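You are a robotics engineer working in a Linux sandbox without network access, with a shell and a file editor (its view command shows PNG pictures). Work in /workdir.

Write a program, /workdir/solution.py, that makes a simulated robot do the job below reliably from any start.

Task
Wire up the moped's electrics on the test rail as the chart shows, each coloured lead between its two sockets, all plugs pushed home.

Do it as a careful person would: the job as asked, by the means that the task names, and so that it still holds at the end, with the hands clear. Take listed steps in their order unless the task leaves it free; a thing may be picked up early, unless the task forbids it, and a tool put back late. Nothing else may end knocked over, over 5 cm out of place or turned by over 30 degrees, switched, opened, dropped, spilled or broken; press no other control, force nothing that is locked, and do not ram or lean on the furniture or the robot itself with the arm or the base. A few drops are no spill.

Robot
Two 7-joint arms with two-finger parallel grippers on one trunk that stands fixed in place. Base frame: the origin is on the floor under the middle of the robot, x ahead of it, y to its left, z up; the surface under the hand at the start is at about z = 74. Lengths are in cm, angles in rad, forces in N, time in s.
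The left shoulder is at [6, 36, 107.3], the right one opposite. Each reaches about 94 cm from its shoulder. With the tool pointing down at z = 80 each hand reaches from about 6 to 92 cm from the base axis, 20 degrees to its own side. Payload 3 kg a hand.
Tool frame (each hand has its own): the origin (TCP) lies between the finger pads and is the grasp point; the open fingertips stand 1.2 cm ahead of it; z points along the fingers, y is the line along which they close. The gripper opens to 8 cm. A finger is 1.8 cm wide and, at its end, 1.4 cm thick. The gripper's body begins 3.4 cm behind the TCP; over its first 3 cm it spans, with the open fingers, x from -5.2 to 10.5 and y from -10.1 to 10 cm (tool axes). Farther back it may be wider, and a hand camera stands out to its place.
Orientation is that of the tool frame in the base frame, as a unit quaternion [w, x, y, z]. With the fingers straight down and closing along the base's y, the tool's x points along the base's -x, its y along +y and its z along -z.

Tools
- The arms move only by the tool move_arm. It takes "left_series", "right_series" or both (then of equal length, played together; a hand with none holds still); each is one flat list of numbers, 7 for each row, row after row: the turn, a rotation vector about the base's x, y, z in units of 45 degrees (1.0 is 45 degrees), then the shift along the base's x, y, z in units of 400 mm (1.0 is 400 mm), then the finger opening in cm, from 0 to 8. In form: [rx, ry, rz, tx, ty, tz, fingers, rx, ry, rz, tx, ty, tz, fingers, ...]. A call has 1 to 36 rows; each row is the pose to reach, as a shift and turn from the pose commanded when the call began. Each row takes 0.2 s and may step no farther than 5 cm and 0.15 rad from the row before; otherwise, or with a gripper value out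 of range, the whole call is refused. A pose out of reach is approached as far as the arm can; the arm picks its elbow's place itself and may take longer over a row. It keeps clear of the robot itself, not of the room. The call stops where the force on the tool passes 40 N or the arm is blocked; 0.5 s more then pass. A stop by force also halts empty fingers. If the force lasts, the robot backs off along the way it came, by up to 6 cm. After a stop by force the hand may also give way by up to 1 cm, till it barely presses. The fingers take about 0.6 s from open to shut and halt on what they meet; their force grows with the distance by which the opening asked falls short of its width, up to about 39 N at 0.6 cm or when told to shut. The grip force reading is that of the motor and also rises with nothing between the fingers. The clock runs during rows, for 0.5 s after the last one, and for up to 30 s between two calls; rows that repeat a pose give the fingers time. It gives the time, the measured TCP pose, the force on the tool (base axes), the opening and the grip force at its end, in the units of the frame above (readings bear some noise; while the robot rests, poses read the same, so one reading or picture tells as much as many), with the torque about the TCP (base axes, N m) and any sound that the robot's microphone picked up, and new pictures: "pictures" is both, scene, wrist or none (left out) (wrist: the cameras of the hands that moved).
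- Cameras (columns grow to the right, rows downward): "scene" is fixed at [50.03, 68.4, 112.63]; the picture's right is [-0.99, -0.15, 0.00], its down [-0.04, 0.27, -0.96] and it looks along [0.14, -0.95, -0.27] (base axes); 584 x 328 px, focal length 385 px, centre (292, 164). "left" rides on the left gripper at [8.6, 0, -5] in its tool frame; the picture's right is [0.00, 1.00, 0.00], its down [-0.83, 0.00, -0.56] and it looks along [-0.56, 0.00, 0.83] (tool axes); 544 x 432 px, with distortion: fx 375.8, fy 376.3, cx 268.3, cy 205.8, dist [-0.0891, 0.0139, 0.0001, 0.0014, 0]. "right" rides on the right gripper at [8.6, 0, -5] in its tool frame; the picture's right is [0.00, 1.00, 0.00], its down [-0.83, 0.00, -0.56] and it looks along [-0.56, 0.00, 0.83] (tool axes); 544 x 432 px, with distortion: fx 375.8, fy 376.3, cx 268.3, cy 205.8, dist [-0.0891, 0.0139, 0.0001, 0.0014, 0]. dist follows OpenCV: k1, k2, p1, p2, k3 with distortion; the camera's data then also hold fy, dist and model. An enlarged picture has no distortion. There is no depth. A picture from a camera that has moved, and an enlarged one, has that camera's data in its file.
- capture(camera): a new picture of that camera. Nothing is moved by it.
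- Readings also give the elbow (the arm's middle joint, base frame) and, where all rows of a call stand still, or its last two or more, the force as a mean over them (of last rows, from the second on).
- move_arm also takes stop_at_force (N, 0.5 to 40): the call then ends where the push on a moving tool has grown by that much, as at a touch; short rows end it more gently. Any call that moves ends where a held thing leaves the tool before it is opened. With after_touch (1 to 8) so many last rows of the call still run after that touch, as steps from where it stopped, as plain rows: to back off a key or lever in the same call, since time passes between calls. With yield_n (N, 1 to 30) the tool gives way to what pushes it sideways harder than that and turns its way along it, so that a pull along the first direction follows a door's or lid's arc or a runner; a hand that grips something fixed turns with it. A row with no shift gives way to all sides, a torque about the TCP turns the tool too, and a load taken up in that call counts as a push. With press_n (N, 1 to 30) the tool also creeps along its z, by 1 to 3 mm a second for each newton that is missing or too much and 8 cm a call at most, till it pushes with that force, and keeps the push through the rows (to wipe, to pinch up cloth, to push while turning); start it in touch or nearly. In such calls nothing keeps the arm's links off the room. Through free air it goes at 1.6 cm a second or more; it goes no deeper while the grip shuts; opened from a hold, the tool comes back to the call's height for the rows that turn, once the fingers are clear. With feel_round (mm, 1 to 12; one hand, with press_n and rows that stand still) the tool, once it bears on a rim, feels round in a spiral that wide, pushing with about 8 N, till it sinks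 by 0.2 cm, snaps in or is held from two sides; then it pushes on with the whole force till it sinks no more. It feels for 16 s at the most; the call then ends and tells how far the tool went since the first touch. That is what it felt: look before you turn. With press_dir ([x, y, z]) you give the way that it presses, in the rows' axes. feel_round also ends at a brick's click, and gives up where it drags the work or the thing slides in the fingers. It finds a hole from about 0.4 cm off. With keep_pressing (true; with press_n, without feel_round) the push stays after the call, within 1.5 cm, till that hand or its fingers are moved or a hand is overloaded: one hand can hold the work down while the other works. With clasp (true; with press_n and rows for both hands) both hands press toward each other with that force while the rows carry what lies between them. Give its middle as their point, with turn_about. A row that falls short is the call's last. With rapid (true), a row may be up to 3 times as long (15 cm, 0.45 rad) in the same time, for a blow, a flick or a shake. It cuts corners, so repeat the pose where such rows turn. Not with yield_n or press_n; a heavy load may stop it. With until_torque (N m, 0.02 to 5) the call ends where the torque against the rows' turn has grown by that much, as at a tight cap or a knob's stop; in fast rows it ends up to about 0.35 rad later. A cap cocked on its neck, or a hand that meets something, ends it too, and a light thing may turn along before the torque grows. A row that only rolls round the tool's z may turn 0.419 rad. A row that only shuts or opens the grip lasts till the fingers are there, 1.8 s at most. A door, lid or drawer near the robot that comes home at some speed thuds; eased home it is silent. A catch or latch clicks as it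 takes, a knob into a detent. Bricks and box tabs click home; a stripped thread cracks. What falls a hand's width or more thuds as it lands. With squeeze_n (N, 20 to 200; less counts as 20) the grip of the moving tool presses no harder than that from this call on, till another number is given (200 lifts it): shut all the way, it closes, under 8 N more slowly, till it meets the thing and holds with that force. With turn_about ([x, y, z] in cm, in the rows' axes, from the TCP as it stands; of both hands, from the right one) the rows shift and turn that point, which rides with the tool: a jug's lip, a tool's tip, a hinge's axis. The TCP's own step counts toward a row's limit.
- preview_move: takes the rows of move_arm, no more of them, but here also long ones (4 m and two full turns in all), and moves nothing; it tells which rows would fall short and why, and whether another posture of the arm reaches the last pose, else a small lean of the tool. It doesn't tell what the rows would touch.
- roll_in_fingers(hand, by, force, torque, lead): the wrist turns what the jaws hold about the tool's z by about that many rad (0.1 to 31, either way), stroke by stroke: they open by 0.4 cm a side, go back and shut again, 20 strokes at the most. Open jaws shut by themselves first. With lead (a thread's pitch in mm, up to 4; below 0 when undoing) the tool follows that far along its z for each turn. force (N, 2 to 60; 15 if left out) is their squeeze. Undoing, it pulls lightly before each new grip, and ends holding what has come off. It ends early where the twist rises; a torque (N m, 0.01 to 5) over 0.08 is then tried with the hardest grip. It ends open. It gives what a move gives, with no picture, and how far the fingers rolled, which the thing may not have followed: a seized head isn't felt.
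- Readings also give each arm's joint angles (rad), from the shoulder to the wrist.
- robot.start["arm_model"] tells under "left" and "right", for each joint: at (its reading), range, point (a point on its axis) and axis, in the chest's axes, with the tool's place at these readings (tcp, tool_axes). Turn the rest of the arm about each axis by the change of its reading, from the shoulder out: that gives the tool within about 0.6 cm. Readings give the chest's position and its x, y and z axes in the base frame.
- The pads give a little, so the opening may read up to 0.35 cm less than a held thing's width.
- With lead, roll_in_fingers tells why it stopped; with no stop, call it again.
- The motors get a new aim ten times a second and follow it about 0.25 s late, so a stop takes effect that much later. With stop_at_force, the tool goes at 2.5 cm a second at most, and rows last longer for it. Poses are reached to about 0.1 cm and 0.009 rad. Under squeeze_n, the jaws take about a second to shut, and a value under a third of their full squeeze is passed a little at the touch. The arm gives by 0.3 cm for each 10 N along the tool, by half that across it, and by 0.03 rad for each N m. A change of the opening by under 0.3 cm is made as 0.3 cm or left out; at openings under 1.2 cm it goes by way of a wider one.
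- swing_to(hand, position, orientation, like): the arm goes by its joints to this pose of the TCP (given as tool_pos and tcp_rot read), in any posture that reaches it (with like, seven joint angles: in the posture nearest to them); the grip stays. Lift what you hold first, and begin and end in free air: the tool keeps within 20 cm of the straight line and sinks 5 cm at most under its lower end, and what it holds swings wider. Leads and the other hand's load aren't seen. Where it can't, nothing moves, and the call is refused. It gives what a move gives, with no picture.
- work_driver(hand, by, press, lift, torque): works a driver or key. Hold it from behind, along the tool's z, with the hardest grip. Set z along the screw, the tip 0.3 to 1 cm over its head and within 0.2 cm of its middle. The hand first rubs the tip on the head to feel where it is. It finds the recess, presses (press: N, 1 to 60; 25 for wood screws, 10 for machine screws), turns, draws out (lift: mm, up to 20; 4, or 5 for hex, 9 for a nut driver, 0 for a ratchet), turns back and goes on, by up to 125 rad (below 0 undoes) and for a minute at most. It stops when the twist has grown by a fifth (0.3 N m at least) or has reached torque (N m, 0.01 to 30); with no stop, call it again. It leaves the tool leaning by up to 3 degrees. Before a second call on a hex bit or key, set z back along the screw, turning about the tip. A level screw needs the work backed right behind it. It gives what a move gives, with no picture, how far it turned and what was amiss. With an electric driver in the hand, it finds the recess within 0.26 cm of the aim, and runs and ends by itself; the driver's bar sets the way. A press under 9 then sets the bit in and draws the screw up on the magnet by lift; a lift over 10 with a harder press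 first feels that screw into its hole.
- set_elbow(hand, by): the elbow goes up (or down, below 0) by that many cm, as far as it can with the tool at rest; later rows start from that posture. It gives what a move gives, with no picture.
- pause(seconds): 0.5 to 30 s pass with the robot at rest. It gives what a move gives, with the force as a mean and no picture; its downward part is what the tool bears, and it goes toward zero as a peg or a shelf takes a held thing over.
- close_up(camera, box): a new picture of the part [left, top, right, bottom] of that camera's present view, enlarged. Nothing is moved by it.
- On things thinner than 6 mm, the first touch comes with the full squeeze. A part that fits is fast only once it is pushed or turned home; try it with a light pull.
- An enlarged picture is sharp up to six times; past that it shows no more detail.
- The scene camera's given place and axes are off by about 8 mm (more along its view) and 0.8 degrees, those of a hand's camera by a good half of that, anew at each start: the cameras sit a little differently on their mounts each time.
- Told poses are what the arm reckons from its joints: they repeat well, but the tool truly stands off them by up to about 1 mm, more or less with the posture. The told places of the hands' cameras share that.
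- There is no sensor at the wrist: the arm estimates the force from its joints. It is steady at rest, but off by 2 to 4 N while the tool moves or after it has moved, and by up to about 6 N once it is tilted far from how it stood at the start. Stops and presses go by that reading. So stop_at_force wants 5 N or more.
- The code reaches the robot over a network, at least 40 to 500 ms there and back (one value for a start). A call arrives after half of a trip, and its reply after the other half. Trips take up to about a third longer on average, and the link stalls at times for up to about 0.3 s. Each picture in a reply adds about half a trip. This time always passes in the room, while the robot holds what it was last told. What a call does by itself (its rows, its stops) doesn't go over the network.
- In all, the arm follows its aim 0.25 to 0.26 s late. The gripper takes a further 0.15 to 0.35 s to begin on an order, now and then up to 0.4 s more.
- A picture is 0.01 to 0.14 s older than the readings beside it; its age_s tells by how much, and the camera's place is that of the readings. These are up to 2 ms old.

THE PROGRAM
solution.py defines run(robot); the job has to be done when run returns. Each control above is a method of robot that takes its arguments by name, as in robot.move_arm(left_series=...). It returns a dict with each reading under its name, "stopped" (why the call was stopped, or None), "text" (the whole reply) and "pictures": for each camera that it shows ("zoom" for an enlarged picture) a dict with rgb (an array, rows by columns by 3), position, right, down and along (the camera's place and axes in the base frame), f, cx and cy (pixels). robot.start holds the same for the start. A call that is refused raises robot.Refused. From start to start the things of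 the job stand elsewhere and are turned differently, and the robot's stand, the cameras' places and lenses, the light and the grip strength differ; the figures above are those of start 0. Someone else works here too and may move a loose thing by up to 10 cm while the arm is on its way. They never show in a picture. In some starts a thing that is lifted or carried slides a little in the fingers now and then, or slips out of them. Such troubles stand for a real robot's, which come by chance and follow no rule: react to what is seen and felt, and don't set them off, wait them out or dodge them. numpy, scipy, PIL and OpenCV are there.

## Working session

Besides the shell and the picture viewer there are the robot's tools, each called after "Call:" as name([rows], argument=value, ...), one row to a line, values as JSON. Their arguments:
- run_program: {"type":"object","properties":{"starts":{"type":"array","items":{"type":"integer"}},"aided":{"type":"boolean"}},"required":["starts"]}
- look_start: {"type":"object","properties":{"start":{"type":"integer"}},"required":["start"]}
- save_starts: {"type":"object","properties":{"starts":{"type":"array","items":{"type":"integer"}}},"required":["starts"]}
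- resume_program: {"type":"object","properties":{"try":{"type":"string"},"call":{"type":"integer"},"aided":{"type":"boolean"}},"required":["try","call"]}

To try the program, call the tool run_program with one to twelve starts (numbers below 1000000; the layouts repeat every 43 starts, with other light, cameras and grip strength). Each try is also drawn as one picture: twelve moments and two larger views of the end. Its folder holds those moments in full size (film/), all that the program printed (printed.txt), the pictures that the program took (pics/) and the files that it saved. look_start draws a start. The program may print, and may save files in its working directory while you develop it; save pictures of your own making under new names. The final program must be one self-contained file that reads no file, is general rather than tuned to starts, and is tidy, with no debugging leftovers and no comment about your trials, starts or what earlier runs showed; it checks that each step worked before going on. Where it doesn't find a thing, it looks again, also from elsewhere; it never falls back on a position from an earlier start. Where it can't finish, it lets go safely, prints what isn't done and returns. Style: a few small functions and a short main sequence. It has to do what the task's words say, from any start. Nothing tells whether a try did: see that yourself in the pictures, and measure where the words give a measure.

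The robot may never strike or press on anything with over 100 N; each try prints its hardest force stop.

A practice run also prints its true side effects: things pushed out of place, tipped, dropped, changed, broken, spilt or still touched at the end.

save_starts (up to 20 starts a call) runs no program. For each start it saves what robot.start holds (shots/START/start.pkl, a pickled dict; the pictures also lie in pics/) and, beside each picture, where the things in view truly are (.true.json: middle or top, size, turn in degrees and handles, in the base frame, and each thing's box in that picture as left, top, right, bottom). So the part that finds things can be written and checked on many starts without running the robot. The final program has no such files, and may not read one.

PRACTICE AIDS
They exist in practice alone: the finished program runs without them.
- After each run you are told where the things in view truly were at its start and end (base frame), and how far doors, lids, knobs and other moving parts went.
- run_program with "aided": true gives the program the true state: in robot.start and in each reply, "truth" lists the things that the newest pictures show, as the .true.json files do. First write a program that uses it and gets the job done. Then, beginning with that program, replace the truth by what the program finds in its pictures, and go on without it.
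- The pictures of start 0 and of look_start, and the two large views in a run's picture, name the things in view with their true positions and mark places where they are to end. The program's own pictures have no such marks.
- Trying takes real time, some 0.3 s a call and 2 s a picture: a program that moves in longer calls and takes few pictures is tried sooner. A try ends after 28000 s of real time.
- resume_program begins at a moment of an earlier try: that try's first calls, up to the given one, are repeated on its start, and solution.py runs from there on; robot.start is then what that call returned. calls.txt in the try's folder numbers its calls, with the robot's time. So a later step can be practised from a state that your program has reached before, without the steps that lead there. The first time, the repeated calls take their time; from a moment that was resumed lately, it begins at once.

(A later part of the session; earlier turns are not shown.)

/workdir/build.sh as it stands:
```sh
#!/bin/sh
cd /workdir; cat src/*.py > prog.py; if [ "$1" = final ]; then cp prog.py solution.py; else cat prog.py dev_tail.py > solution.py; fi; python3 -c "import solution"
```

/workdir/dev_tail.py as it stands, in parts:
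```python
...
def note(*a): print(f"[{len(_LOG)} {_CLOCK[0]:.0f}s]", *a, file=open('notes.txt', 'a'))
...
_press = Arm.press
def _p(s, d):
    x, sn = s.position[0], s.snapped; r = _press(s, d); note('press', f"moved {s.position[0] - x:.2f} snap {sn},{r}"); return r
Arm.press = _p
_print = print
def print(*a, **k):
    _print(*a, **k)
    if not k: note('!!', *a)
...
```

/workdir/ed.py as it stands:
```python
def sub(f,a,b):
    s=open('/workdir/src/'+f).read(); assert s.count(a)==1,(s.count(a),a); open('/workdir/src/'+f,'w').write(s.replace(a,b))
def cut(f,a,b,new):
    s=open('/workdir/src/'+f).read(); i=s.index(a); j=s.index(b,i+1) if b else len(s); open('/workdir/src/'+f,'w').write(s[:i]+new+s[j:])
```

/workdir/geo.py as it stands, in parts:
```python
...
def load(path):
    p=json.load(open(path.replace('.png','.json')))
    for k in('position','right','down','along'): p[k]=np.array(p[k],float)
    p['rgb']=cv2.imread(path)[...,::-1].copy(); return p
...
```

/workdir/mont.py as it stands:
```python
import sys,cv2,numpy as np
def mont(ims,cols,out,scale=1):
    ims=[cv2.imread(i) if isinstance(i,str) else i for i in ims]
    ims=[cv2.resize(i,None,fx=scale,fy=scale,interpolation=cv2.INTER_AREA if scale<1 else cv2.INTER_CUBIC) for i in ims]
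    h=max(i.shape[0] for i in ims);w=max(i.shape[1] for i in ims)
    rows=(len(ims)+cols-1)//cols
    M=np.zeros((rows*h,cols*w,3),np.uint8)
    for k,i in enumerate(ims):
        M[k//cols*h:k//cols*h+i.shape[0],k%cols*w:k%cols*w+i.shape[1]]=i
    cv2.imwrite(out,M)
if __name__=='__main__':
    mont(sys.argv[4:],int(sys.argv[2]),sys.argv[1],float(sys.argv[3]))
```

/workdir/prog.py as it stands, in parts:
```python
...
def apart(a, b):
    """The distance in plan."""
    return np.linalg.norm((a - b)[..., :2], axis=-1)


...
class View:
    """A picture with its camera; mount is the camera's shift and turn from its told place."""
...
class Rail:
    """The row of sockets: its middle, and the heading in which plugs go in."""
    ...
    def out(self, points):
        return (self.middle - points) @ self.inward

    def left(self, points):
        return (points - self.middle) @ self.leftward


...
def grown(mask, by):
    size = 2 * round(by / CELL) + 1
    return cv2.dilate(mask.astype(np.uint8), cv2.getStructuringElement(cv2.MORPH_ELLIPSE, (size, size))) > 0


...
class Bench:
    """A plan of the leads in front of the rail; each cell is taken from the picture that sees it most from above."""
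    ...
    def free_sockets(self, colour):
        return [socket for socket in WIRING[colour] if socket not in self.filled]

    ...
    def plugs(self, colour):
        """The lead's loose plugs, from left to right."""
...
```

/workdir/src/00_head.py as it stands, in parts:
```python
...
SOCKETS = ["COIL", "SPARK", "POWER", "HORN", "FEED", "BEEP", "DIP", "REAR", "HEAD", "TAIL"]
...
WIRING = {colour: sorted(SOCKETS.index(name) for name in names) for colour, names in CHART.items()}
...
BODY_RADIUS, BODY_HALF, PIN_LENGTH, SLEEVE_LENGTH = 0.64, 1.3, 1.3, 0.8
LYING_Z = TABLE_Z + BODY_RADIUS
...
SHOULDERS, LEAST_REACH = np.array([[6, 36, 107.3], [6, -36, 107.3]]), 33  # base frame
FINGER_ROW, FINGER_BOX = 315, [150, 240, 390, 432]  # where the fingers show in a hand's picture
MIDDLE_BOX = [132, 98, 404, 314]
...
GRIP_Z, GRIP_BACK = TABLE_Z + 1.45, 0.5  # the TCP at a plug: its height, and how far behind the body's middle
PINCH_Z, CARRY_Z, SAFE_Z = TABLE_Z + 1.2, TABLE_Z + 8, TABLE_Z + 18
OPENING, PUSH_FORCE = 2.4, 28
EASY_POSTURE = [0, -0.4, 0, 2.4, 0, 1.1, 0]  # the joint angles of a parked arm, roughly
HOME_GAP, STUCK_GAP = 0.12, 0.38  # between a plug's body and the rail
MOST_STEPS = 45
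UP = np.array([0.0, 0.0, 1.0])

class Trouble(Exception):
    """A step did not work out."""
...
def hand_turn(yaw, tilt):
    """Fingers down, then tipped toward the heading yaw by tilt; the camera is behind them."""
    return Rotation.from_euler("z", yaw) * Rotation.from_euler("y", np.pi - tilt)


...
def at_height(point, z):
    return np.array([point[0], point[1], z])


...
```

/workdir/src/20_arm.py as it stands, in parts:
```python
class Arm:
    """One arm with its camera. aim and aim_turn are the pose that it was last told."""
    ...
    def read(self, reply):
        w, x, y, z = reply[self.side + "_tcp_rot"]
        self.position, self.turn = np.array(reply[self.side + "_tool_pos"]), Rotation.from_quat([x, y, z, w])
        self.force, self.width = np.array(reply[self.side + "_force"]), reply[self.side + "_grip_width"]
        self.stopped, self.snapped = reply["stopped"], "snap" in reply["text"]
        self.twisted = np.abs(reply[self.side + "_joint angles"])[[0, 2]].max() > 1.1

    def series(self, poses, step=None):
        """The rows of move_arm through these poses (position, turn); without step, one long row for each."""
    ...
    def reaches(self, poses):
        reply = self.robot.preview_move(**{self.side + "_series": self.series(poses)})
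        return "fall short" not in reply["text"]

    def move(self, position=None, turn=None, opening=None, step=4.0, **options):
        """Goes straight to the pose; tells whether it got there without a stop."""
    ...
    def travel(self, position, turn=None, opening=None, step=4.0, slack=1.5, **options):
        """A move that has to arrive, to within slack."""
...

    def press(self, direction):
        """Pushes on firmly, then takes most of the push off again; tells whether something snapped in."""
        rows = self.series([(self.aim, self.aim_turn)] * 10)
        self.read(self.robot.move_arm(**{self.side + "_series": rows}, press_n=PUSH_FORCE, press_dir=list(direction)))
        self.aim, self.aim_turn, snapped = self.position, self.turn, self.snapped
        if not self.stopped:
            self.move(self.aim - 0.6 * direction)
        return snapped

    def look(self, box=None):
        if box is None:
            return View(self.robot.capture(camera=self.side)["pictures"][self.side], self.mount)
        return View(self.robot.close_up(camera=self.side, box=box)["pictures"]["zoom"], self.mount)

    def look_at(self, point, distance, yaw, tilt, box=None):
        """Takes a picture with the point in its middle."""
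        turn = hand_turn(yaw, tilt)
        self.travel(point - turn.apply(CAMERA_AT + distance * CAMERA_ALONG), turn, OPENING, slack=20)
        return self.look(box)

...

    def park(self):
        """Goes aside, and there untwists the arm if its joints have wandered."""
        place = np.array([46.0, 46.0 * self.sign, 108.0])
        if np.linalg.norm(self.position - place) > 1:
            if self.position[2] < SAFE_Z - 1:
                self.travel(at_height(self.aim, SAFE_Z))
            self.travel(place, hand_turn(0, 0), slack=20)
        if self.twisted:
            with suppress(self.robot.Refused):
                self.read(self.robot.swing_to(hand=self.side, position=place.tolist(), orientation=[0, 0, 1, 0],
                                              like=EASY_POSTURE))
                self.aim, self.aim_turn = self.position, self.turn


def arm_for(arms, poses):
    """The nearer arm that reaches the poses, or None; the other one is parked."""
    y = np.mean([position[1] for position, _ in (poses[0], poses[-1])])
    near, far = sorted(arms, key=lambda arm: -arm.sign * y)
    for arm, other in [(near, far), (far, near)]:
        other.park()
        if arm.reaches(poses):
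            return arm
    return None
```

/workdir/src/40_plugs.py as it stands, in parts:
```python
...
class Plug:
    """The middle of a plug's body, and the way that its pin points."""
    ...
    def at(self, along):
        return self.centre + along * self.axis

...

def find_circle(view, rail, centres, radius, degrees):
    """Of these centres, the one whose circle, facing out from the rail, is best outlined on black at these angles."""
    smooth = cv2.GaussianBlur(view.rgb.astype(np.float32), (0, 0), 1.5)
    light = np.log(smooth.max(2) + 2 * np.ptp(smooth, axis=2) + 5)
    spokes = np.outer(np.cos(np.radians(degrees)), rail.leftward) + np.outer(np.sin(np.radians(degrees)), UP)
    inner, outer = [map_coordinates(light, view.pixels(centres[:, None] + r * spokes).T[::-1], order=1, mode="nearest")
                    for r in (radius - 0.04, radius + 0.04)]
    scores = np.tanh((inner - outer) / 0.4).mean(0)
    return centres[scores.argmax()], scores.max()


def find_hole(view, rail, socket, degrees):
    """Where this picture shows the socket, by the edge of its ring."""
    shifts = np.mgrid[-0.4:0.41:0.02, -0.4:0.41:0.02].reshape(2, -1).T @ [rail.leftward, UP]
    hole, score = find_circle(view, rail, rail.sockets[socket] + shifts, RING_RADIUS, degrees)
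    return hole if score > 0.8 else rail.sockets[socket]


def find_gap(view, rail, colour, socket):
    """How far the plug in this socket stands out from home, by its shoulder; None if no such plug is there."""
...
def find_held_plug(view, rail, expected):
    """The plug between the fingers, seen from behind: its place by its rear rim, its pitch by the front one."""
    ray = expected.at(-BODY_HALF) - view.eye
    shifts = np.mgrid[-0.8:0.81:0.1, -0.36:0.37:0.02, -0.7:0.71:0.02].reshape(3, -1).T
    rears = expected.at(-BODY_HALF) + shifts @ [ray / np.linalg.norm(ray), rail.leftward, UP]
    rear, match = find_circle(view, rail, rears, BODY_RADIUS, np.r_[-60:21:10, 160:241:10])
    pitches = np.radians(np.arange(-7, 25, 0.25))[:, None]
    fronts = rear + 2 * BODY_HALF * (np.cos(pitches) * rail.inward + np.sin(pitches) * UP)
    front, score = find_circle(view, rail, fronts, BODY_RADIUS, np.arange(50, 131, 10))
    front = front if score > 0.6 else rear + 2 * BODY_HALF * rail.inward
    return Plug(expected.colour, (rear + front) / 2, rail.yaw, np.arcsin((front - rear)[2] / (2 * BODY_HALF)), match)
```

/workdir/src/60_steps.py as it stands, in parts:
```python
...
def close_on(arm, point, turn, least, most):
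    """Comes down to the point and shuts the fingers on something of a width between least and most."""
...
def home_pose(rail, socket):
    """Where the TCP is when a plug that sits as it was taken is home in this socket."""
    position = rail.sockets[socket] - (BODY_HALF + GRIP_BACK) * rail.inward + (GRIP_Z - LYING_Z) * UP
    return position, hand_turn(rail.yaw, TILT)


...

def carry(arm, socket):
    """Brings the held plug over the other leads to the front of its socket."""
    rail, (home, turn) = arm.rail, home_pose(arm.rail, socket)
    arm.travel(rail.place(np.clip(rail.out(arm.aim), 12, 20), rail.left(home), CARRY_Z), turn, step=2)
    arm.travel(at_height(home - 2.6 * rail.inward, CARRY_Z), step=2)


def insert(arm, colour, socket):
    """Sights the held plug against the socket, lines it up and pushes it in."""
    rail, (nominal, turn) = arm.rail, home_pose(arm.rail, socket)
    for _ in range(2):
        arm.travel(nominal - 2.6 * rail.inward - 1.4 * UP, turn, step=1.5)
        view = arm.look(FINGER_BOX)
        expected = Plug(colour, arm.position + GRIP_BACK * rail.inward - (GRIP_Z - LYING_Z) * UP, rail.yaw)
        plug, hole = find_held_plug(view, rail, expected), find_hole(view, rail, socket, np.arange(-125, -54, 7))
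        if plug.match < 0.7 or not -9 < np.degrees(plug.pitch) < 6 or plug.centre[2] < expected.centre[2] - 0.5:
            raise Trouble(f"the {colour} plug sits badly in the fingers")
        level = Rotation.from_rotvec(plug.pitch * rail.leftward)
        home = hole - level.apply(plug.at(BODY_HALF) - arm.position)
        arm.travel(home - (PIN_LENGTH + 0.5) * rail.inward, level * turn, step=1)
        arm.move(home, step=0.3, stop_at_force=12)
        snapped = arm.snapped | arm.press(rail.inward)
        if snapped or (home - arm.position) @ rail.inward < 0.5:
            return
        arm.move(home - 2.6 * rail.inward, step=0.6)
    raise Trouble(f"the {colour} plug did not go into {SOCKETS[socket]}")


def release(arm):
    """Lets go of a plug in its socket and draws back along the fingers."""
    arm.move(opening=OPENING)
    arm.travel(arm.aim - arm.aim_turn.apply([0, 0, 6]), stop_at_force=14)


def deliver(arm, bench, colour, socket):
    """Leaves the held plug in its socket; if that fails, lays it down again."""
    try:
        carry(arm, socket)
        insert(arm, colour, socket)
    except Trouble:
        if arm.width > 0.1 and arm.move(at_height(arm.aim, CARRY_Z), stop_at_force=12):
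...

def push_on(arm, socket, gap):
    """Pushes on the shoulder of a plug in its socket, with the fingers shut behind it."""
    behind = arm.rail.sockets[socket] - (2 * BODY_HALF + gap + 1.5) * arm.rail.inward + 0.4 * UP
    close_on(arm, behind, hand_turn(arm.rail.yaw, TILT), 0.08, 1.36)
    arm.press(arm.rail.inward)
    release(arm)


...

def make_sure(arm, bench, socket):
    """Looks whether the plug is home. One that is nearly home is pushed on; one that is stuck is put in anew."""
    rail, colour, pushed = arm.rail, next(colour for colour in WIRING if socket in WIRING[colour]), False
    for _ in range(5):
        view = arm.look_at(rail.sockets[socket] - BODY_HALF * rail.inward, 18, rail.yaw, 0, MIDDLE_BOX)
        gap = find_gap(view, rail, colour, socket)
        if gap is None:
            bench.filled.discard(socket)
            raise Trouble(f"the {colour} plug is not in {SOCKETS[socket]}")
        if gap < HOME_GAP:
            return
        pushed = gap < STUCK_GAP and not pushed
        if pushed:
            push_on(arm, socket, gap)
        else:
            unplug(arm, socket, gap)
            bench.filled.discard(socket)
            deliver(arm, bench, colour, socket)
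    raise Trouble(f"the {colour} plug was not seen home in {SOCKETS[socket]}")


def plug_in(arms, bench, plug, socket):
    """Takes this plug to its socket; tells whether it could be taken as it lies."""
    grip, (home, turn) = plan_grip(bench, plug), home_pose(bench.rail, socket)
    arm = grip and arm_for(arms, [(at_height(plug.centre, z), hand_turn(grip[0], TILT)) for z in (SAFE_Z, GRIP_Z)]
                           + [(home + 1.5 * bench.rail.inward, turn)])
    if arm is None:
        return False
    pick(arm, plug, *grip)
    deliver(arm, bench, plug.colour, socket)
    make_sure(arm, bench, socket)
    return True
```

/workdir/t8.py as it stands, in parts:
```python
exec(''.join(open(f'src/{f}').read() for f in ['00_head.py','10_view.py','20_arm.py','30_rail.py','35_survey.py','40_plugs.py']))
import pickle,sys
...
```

View /workdir/tmp/a.png

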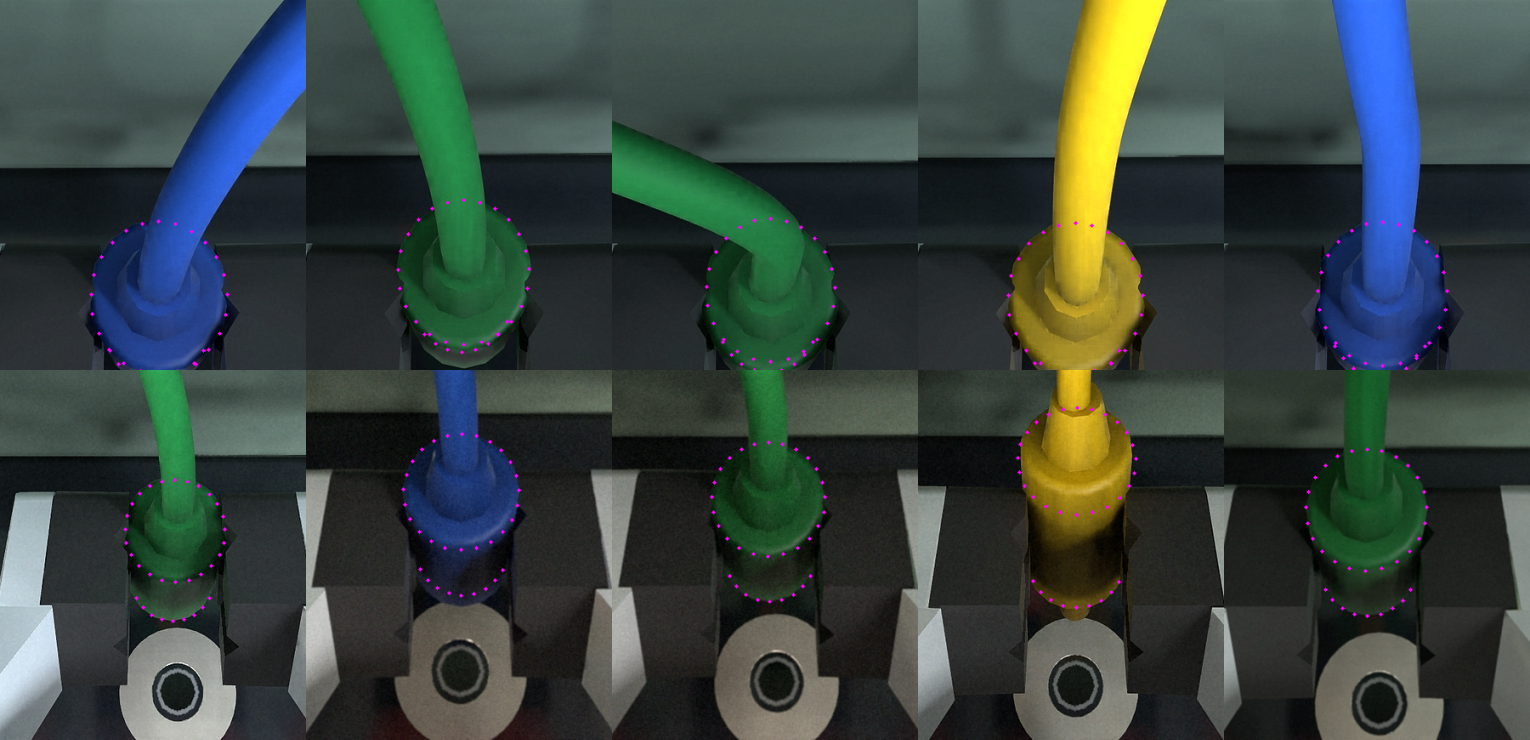

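```bash
cd /workdir && python3 - <<'E'
from ed import *
sub('40_plugs.py','def find_circle(view, rail, centres, radius, degrees):','def find_circle(view, rail, centres, radius, degrees, colour_weight=0):')
sub('40_plugs.py','+ 2 * np.ptp(','+ colour_weight * np.ptp(')
sub('40_plugs.py','np.r_[-60:21:10, 160:241:10])','np.r_[-60:21:10, 160:241:10], colour_weight=2)')
sub('20_arm.py','''        self.twisted = np.abs(reply[self.side + "_joint angles"])[[0, 2]].max() > 1.1
''','''        self.twisted = np.any(np.abs(np.subtract(reply[self.side + "_joint angles"], EASY_POSTURE)) > POSTURE_LEEWAY)
''')
sub('00_head.py','''EASY_POSTURE = [0, -0.4, 0, 2.4, 0, 1.1, 0]  # the joint angles of a parked arm, roughly
HOME_GAP, STUCK_GAP = 0.12, 0.38  # between a plug's body and the rail
''','''EASY_POSTURE = [0, -0.4, 0, 2.4, 0, 1.1, 0]  # the joint angles of a parked arm, roughly
POSTURE_LEEWAY = [1.1, np.pi, 1.1, np.pi, 1.9, 1.2, np.pi]
HOME_GAP = 0.12  # at most, between a plug's body and the rail
''')
cut('20_arm.py','    def press(','    def look(','''    def swing(self, position, turn):
        """Goes to the pose by the joints, and so into an easy posture."""
        with suppress(self.robot.Refused):
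            self.read(self.robot.swing_to(hand=self.side, position=position.tolist(), like=EASY_POSTURE,
                                          orientation=np.roll(turn.as_quat(), 1).tolist()))
            self.aim, self.aim_turn = self.position, self.turn

    def press(self):
        """Pushes toward the rail firmly, then takes most of the push off; tells whether something snapped in.

        The arm sags and swerves under this load, so it aims a little upward and toward its own shoulder's side.
        """
        way = self.rail.inward + 0.22 * UP + (self.sign * SHOULDERS[0, 1] - self.position[1]) / 180 * self.rail.leftward
        way, rows = way / np.linalg.norm(way), self.series([(self.aim, self.aim_turn)] * 10)
        self.read(self.robot.move_arm(**{self.side + "_series": rows}, press_n=PUSH_FORCE, press_dir=way.tolist()))
        self.aim, self.aim_turn, snapped = self.position, self.turn, self.snapped
        if not self.stopped:
            self.move(self.aim - 0.6 * way)
        return snapped

''')
cut('20_arm.py','    def park(','def arm_for','''    def park(self):
        """Goes aside, and there untwists the arm if its joints have wandered."""
        place, turn = np.array([46.0, 46.0 * self.sign, 108.0]), hand_turn(0, 0)
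        if np.linalg.norm(self.position - place) > 1:
            if self.position[2] < SAFE_Z - 1:
                self.travel(at_height(self.aim, SAFE_Z), slack=np.inf)
            self.travel(place, turn, slack=np.inf)
        if self.twisted or np.linalg.norm(self.position - place) > 1:
            self.swing(place, turn)


''')
cut('60_steps.py','def carry(','def release(','''def carry(arm, socket):
    """Brings the held plug over the other leads to the front of its socket."""
    rail, (home, turn) = arm.rail, home_pose(arm.rail, socket)
    waypoint = rail.place(np.clip(rail.out(arm.aim), 12, 20), rail.left(home), CARRY_Z)
    arm.travel(waypoint, turn, step=2, slack=10)
    if not arm.reaches([(waypoint, turn), (home + 1.5 * rail.inward, turn)]):
        arm.travel(waypoint + 6 * UP, turn, step=2, slack=10)
        arm.swing(waypoint + 6 * UP, turn)
    arm.travel(at_height(home - 2.6 * rail.inward, CARRY_Z), turn, step=2)


def push_home(arm, home):
    """Pushes the held plug in, once more if it does not snap; tells whether it got all or most of the way."""
    for _ in range(2):
        arm.travel(home - 0.9 * arm.rail.inward, step=0.3)
        if arm.press():
            return True
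    return (home - arm.position) @ arm.rail.inward < 0.5


def insert(arm, colour, socket):
    """Sights the held plug against the socket, lines it up and pushes it in."""
    rail, (nominal, turn) = arm.rail, home_pose(arm.rail, socket)
    for higher in (0.04, 0.18, -0.1):
        arm.travel(nominal - 2.6 * rail.inward - 1.4 * UP, turn, step=1.5)
        view = arm.look(FINGER_BOX)
        expected = Plug(colour, arm.position + GRIP_BACK * rail.inward - (GRIP_Z - LYING_Z) * UP, rail.yaw)
        plug, hole = find_held_plug(view, rail, expected), find_hole(view, rail, socket, np.arange(-125, -54, 7))
        if plug.match < 0.7 or np.degrees(plug.pitch) > 6 or plug.centre[2] < expected.centre[2] - 0.55:
            raise Trouble(f"the {colour} plug sits badly in the fingers")
        level = Rotation.from_rotvec(plug.pitch * rail.leftward)
        home = hole + higher * UP - level.apply(plug.at(BODY_HALF) - arm.position)
        arm.travel(home - (PIN_LENGTH + 0.5) * rail.inward, level * turn, step=1)
        arm.move(home, step=0.3, stop_at_force=12)
        if arm.snapped | arm.press() or press_again(arm, home):
            return
        arm.move(home - 2.6 * rail.inward, step=0.6)
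    raise Trouble(f"the {colour} plug did not go into {SOCKETS[socket]}")


''')
cut('60_steps.py','def push_home(','def insert(','''def press_again(arm, home):
    """Eases the held plug back in its socket and presses anew; tells whether it got all or most of the way."""
    if (home - arm.position) @ arm.rail.inward > PIN_LENGTH - 0.2:
        return False
    arm.travel(home - 0.9 * arm.rail.inward, step=0.3)
    return arm.press() or (home - arm.position) @ arm.rail.inward < 0.5


''')
cut('60_steps.py','def push_on(','def plug_in(','''def make_sure(arm, bench, socket):
    """Looks whether the plug is home. If it is not, it is pressed again, and failing that put in anew."""
    rail, colour = arm.rail, next(colour for colour in WIRING if socket in WIRING[colour])
    for attempt in range(5):
        view = arm.look_at(rail.sockets[socket] - BODY_HALF * rail.inward, 18, rail.yaw, 0, MIDDLE_BOX)
        gap = find_gap(view, rail, colour, socket)
        if gap is None:
            bench.filled.discard(socket)
            raise Trouble(f"the {colour} plug is not in {SOCKETS[socket]}")
        if gap < HOME_GAP:
            return
        home, turn = home_pose(rail, socket)
        home, turn = home - 0.4 * UP, turn
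        close_on(arm, home - gap * rail.inward, turn, 0.95, 1.36)
        if attempt % 2 == 0 and gap < PIN_LENGTH - 0.3:
            arm.travel(arm.aim - np.clip(0.9 - gap, 0, 0.5) * rail.inward, step=0.3)
            arm.press()
            release(arm)
        else:
            arm.travel(home - 2.6 * rail.inward, step=0.3)
            bench.filled.discard(socket)
            deliver(arm, bench, colour, socket)
    raise Trouble(f"the {colour} plug was not seen home in {SOCKETS[socket]}")


''')
sub('60_steps.py','''        home, turn = home_pose(rail, socket)
        home, turn = home - 0.4 * UP, turn
        close_on(arm, home - gap * rail.inward, turn, 0.95, 1.36)
''','''        home, turn = home_pose(rail, socket)
        close_on(arm, home - gap * rail.inward - 0.4 * UP, turn, 0.95, 1.36)
''')
sub('60_steps.py','''            arm.travel(home - 2.6 * rail.inward, step=0.3)
            bench.filled''','''            arm.travel(arm.aim - (2.6 - gap) * rail.inward, step=0.3)
            bench.filled''')
s=open('dev_tail.py').read().replace("def _p(s, d):","def _p(s):").replace("_press(s, d)","_press(s)")
s=s.replace("_print = print","_swing = Arm.swing\ndef _sw(s, p, t):\n    _swing(s, p, t); note('swing', s.side, p, s.position, s.width)\nArm.swing = _sw\n_print = print")
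open('dev_tail.py','w').write(s)
E
./build.sh; python3 t16.py 012 015 | tail -12 | cut -c1-150; python3 bv.py 4 0.7 015_start3:0:9 015_start3:13:16 015_start3:18:24
```

```text
015_start8 146 l [ 0.1   0.04 -0.23] p-3.5 m0.59 [ 0.  0.] | [ 0.1   0.04 -0.15] p 0.0 m0.99 [ 0.  0.] |
015_start8 235 l [ 0.5   0.11 -0.28] p-1.7 m0.55 [ 0.  0.] | [ 0.3   0.08 -0.19] p 0.0 m0.93 [ 0.  0.] |
015_start8 262 l [ 0.8   0.07 -0.3 ] p-0.5 m0.48 [ 0.  0.] | [ 0.8   0.07 -0.31] p 0.0 m0.86 [ 0.  0.] |
015_start8 310 l [ 0.3   0.08 -0.24] p-2.3 m0.47 [ 0.  0.] | [ 0.3   0.08 -0.19] p 0.0 m0.87 [ 0.  0.] |
015_start8 337 l [ 0.5   0.07 -0.32] p-1.7 m0.69 [ 0.  0.] | [ 0.5   0.07 -0.33] p-1.3 m0.87 [ 0.  0.] |
015_start8 708 l [ 0.5   0.11 -0.24] p-1.5 m0.45 [ 0.  0.] | [ 0.4   0.09 -0.18] p 0.0 m1.00 [ 0.  0.] |
015_start8 735 l [ 0.4   0.07 -0.23] p-1.7 m0.49 [ 0.  0.] | [ 0.4   0.07 -0.19] p 0.0 m1.00 [ 0.  0.] |
015_start8 784 l [ 0.5   0.09 -0.26] p-2.3 m0.52 [ 0.  0.] | [ 0.3   0.08 -0.17] p 0.0 m0.86 [ 0.  0.] |
015_start8 811 l [ 0.5   0.09 -0.27] p-3.0 m0.59 [ 0.  0.] | [ 0.4   0.08 -0.2 ] p 0.0 m0.84 [ 0.  0.] |
015_start8 1013 l [ 0.8   0.13 -0.33] p-1.0 m0.54 [ 0.  0.] | [ 0.8   0.11 -0.29] p 0.0 m0.96 [ 0.  0.] |
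015_start9 194 l [ 0.29 -0.16 -0.07] p 3.0 m0.42 [ 0.04 -0.04] | [ 0.77 -0.03 -0.1 ] p 1.0 m0.73 [ 0.04 -0.04] |
144 [ 0.94  1.   -0.    0.    0.01  0.    0.    0.  ] [ 0.13  0.04  0.11  0.01  0.03  1.13  0.    0.  ]
18
```

View /workdir/tmp/a.png

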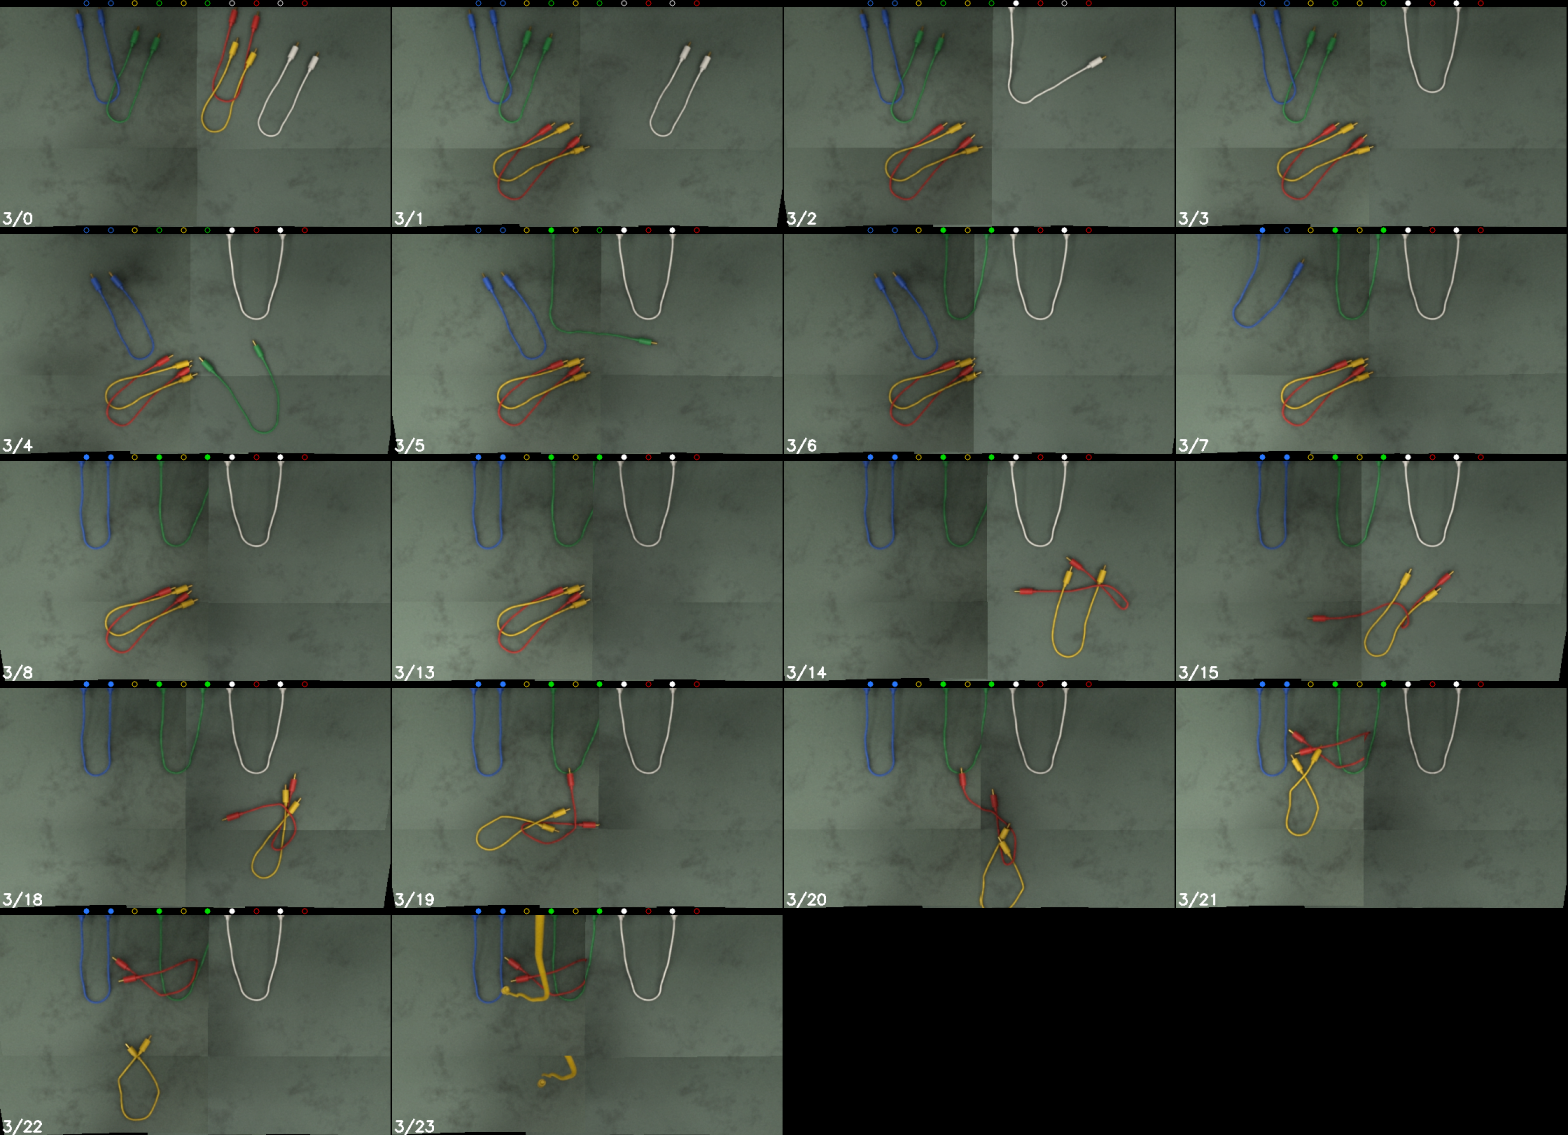

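```bash
cd /workdir && grep -h -A3 plan_pinch runs/015_start1/notes.txt | head -8; cat > t17.py <<'E'
"""collect tows: bench before, pinch, spot, plugs before and after"""
import sys,re,glob,pickle
from prog import *
from multiprocessing import Pool
def one(d):
    B=pickle.load(open(d+'/bench.pkl','rb')); step=-1; out=[]; cur=None
    mk=lambda n: Bench([View(*p) for p in B[n][1]],Rail(*B[n][3:5]),B[n][5])
    for l in open(d+'/notes.txt'):
        b=l.split('] ',1)[1]
        if b.startswith('--- step'): step+=1; cur=None
        elif b.startswith('next_lead'): c=re.search(r'\((\w+) ',b)[1]
        elif b.startswith('plan_pinch'): cur=[float(x) for x in re.findall(r'-?\d+\.?\d*',b)]
        elif b.startswith('set_down') and cur and step+1<len(B):
            spot=np.array([float(x) for x in re.findall(r'-?\d+\.?\d*',b)][:3]); b0,b1=mk(step),mk(step+1)
            out.append(dict(run=d[5:],step=step,colour=c,point=np.array(cur[:3]),yaw=cur[3],trail=cur[4],spot=spot,rail=(B[step][3],B[step][4]),free=len(b0.free_sockets(c)),
                before=[(p.centre,p.yaw) for p in b0.plugs(c)],after=[(p.centre,p.yaw) for p in b1.plugs(c)],
                moved={o:float((b1.masks[o]&~grown(b0.masks[o],1.5)).sum()/max(b1.masks[o].sum(),1)) for o in WIRING if o!=c}))
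    return out
if __name__=='__main__':
    R=sum(Pool(4).map(one,sorted(sum([glob.glob(f'runs/{p}*') for p in sys.argv[1:]],[]))),[]); pickle.dump(R,open('tmp/tows.pkl','wb')); print(len(R))
E
nproc; time python3 t17.py 012 015; python3 - <<'E'
import pickle
from prog import *
np.set_printoptions(precision=1,suppress=True,linewidth=200,sign=' ')
for t in sorted(pickle.load(open('tmp/tows.pkl','rb')),key=lambda t:t['trail']):
    if not t['before'] or not t['after']: continue
    rail=Rail(*t['rail']); end=min([c for c,y in t['before']],key=rail.out); s=t['spot']
    tr=s+(end-s)*min(t['trail']/apart(s,end),1); ri=s+end-t['point']
    e=lambda p:min(apart(p,c) for c,y in t['after'])
    print(t['run'][3:],t['step'],t['colour'][0],t['free'],'trail %.0f move %.0f err tract %.1f rigid %.1f half %.1f'%(t['trail'],apart(s,t['point']),e(tr),e(ri),e((tr+ri)/2)),'gap %.0f'%apart(t['after'][0][0],t['after'][-1][0]),*[f'{o}:{v:.1f}' for o,v in t['moved'].items() if v>0.15])
E
```

```text
[36 44s] plan_pinch  -> ([53.77 22.07 75.2 ] -1.18 20.00) 
[44 59s] close_on  -> None w 0.21 dz 0.02
[49 85s] set_down (left [31.07  5.27 74.4 ] 75.20) -> None 
[57 93s] --- step 1 []
--
[147 238s] plan_pinch  -> ([49.53 -9.44 75.2 ] -0.86 20.00) 
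[155 251s] close_on  -> None w 0.21 dz 0.04
[160 272s] set_down (right [ 31.27 -12.28  74.4 ] 75.20) -> None 
2
68
_start20 5 g 1 trail 5 move 16 err tract 1.4 rigid 0.7 half 1.0 gap 0
_start1 6 r 2 trail 5 move 32 err tract 3.1 rigid 1.0 half 1.9 gap 26
_start3 22 y 2 trail 5 move 16 err tract 2.7 rigid 10.9 half 6.5 gap 16 green:0.2
_start7 1 b 1 trail 5 move 10 err tract 2.6 rigid 1.3 half 1.9 gap 0
_start8 9 g 1 trail 5 move 16 err tract 10.2 rigid 0.4 half 5.3 gap 0
_start8 20 r 1 trail 5 move 8 err tract 3.2 rigid 0.3 half 1.5 gap 0
_start8 21 r 1 trail 5 move 10 err tract 5.6 rigid 0.5 half 2.7 gap 0
_start9 1 b 1 trail 5 move 12 err tract 2.3 rigid 1.1 half 1.7 gap 0
_start10 5 w 1 trail 5 move 12 err tract 2.4 rigid 0.6 half 1.3 gap 0
_start8 1 b 2 trail 5 move 17 err tract 6.0 rigid 0.9 half 3.3 gap 12
_start7 3 b 1 trail 5 move 16 err tract 10.0 rigid 2.1 half 5.1 gap 0
_start8 28 g 1 trail 6 move 17 err tract 10.6 rigid 0.8 half 5.4 gap 0
_start1 12 r 2 trail 6 move 16 err tract 8.1 rigid 0.2 half 4.0 gap 27
_start2 10 g 2 trail 6 move 4 err tract 3.1 rigid 0.2 half 1.5 gap 4
_start8 23 b 2 trail 6 move 11 err tract 4.8 rigid 1.5 half 2.8 gap 8
_start8 37 b 2 trail 6 move 20 err tract 13.2 rigid 0.5 half 6.7 gap 4
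_start6 10 y 2 trail 7 move 13 err tract 7.6 rigid 0.9 half 3.4 gap 13
_start6 5 g 2 trail 8 move 28 err tract 6.9 rigid 2.6 half 3.3 gap 12
_start7 4 b 1 trail 9 move 14 err tract 3.7 rigid 6.2 half 4.8 gap 0
_start8 22 r 1 trail 9 move 5 err tract 2.5 rigid 1.2 half 0.7 gap 0
_start8 24 y 2 trail 9 move 21 err tract 8.9 rigid 2.7 half 5.0 gap 19
_start8 31 g 1 trail 9 move 16 err tract 3.0 rigid 7.9 half 2.6 gap 0
_start8 38 b 2 trail 9 move 22 err tract 1.5 rigid 4.7 half 2.3 gap 7 green:0.2
_start3 19 y 2 trail 10 move 27 err tract 3.7 rigid 13.4 half 5.7 gap 3 green:0.2 red:0.7
_start2 19 g 1 trail 10 move 9 err tract 0.7 rigid 2.9 half 1.3 gap 0
_start2 7 y 2 trail 12 move 29 err tract 7.4 rigid 14.7 half 10.7 gap 20 white:0.6
_start3 18 y 2 trail 12 move 33 err tract 1.2 rigid 11.2 half 5.6 gap 4 red:1.0
_start8 19 r 1 trail 13 move 4 err tract 0.2 rigid 3.6 half 1.9 gap 0
_start2 11 g 2 trail 13 move 14 err tract 11.5 rigid 2.3 half 6.9 gap 9
_start3 20 y 2 trail 13 move 29 err tract 18.3 rigid 5.8 half 9.0 gap 5 red:1.0
_start8 25 y 2 trail 13 move 21 err tract 8.6 rigid 6.8 half 2.4 gap 18
_start8 35 b 2 trail 13 move 30 err tract 8.5 rigid 16.9 half 6.1 gap 7
_start8 33 r 1 trail 13 move 13 err tract 9.2 rigid 11.0 half 7.8 gap 0
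_start3 14 r 2 trail 15 move 22 err tract 8.4 rigid 12.1 half 12.4 gap 28 green:0.2 yellow:1.0
_start8 18 r 1 trail 15 move 14 err tract 0.5 rigid 3.0 half 1.6 gap 0
_start3 0 r 2 trail 18 move 31 err tract 2.0 rigid 6.6 half 2.7 gap 7 yellow:1.0
_start3 21 y 2 trail 18 move 12 err tract 3.1 rigid 3.0 half 2.3 gap 3
_start3 13 r 2 trail 19 move 47 err tract 0.2 rigid 19.2 half 3.7 gap 12 yellow:1.0
_start8 36 b 2 trail 20 move 29 err tract 4.3 rigid 9.4 half 5.6 gap 3
_start11 2 y 2 trail 20 move 14 err tract 3.2 rigid 0.7 half 2.0 gap 6
_start3 15 r 2 trail 20 move 21 err tract 6.8 rigid 14.5 half 4.4 gap 14 yellow:1.0
_start20 10 w 2 trail 20 move 17 err tract 3.2 rigid 3.4 half 4.6 gap 9
_start10 10 g 2 trail 20 move 36 err tract 2.9 rigid 12.4 half 0.8 gap 14
_start12 0 y 2 trail 20 move 23 err tract 3.5 rigid 2.9 half 2.8 gap 9
_start0 0 r 2 trail 20 move 18 err tract 4.7 rigid 2.2 half 4.4 gap 9
_start0 11 r 2 trail 20 move 20 err tract 10.6 rigid 11.5 half 4.9 gap 19 green:0.2
_start20 3 r 2 trail 20 move 27 err tract 4.1 rigid 1.4 half 3.4 gap 10
_start20 15 r 2 trail 20 move 18 err tract 16.4 rigid 4.8 half 8.2 gap 20
_start1 0 b 2 trail 20 move 28 err tract 3.8 rigid 2.0 half 2.9 gap 9
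_start1 3 y 2 trail 20 move 18 err tract 4.6 rigid 4.0 half 4.2 gap 8
_start1 7 r 2 trail 20 move 11 err tract 0.5 rigid 0.7 half 0.4 gap 19 green:0.3
_start10 3 y 2 trail 20 move 17 err tract 4.4 rigid 3.9 half 3.8 gap 8
_start3 3 g 2 trail 20 move 37 err tract 3.1 rigid 6.6 half 1.7 gap 11 blue:0.7 yellow:0.2
_start6 0 y 2 trail 20 move 35 err tract 5.8 rigid 12.9 half 7.4 gap 4
_start7 6 y 2 trail 20 move 25 err tract 3.7 rigid 1.6 half 3.8 gap 10
_start7 15 y 2 trail 20 move 19 err tract 10.1 rigid 12.5 half 6.0 gap 18
_start8 5 r 2 trail 20 move 28 err tract 4.1 rigid 1.9 half 3.8 gap 10
_start8 16 r 2 trail 20 move 20 err tract 1.4 rigid 4.5 half 3.3 gap 12
_start9 3 r 2 trail 20 move 24 err tract 5.0 rigid 1.1 half 3.4 gap 9
_start2 4 r 2 trail 20 move 22 err tract 5.5 rigid 5.7 half 6.8 gap 11 yellow:0.5
_start12 7 r 2 trail 20 move 23 err tract 4.6 rigid 3.5 half 3.9 gap 9
_start8 2 b 2 trail 20 move 17 err tract 1.4 rigid 2.7 half 5.6 gap 12
_start2 9 g 2 trail 21 move 16 err tract 4.9 rigid 0.9 half 4.3 gap 6
_start8 13 y 2 trail 21 move 19 err tract 6.6 rigid 3.6 half 4.3 gap 4
_start10 7 g 2 trail 23 move 26 err tract 5.1 rigid 2.4 half 3.2 gap 8 red:0.9
_start2 6 y 2 trail 23 move 16 err tract 6.1 rigid 10.4 half 2.4 gap 20 white:0.8
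_start9 7 w 2 trail 28 move 5 err tract 3.1 rigid 2.5 half 0.8 gap 4
_start2 3 r 2 trail 33 move 7 err tract 0.1 rigid 5.0 half 3.5 gap 12
real	1m32.131s
user	2m31.350s
sys	0m3.515s
```

```bash
cd /workdir && python3 sm.py 012_start2 | head -1 | cut -c1-900; python3 bv.py 4 0.7 012_start2:0:1 012_start2:3:9 015_start10:0:1 015_start10:7:9 012_start0:0:1 012_start11:0:1 012_start20:0:1 015_start6:0:1 015_start7:0:1 015_start8:0:1 015_start9:0:1 015_start12:0:1 015_start1:0:2
```

```text
012_start2 |0 B 1@-1 |1 B 0@32 |2 Y! <94 no free place to take the yellow lead by> |3 R! tow33 |4 R! tow20 |5 W! tow13 <151 the fingers came down on something> |6 Y! tow23 |7 Y! tow12 |8 G 5@31 unclear tow20 <210 the fingers came down on something> |9 G 5@33 unclear tow21 |10 G tow6 |11 G 5@15 unclear tow13 |12 G 5@25 NOSNAP gap5=0.54 NOSNAP gap5=0.52 NOSNAP gap5=0.52 <322 the green plug in BEEP is not home> |13 W 6@-24 |14 W 8@-60 |15 Y 2@100 |16 Y 4@-102 |17 R 9@17 |18 R 7@119 |19 G tow10 |20 G 3@118 held(p2.0 m0.76 x0.78 z-0.14) gap5=0.50 NOSNAP gap5=0.50 NOSNAP gap5=0.52 <581 the green plug in BEEP is not home> gap5=0.52 NOSNAP gap5=0.48 NOSNAP gap5=0.48 <625 the green plug in BEEP is not home> gap5=0.48 NOSNAP gap5=0.48 NOSNAP gap5=0.46 <669 the green plug in BEEP is not home> gap5=0.46 NOSNAP gap5=0.46 NOSNAP gap5=0.48 <713 the green plug in BEEP is not home> gap5=0.48 NOSNAP gap5=
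20
```

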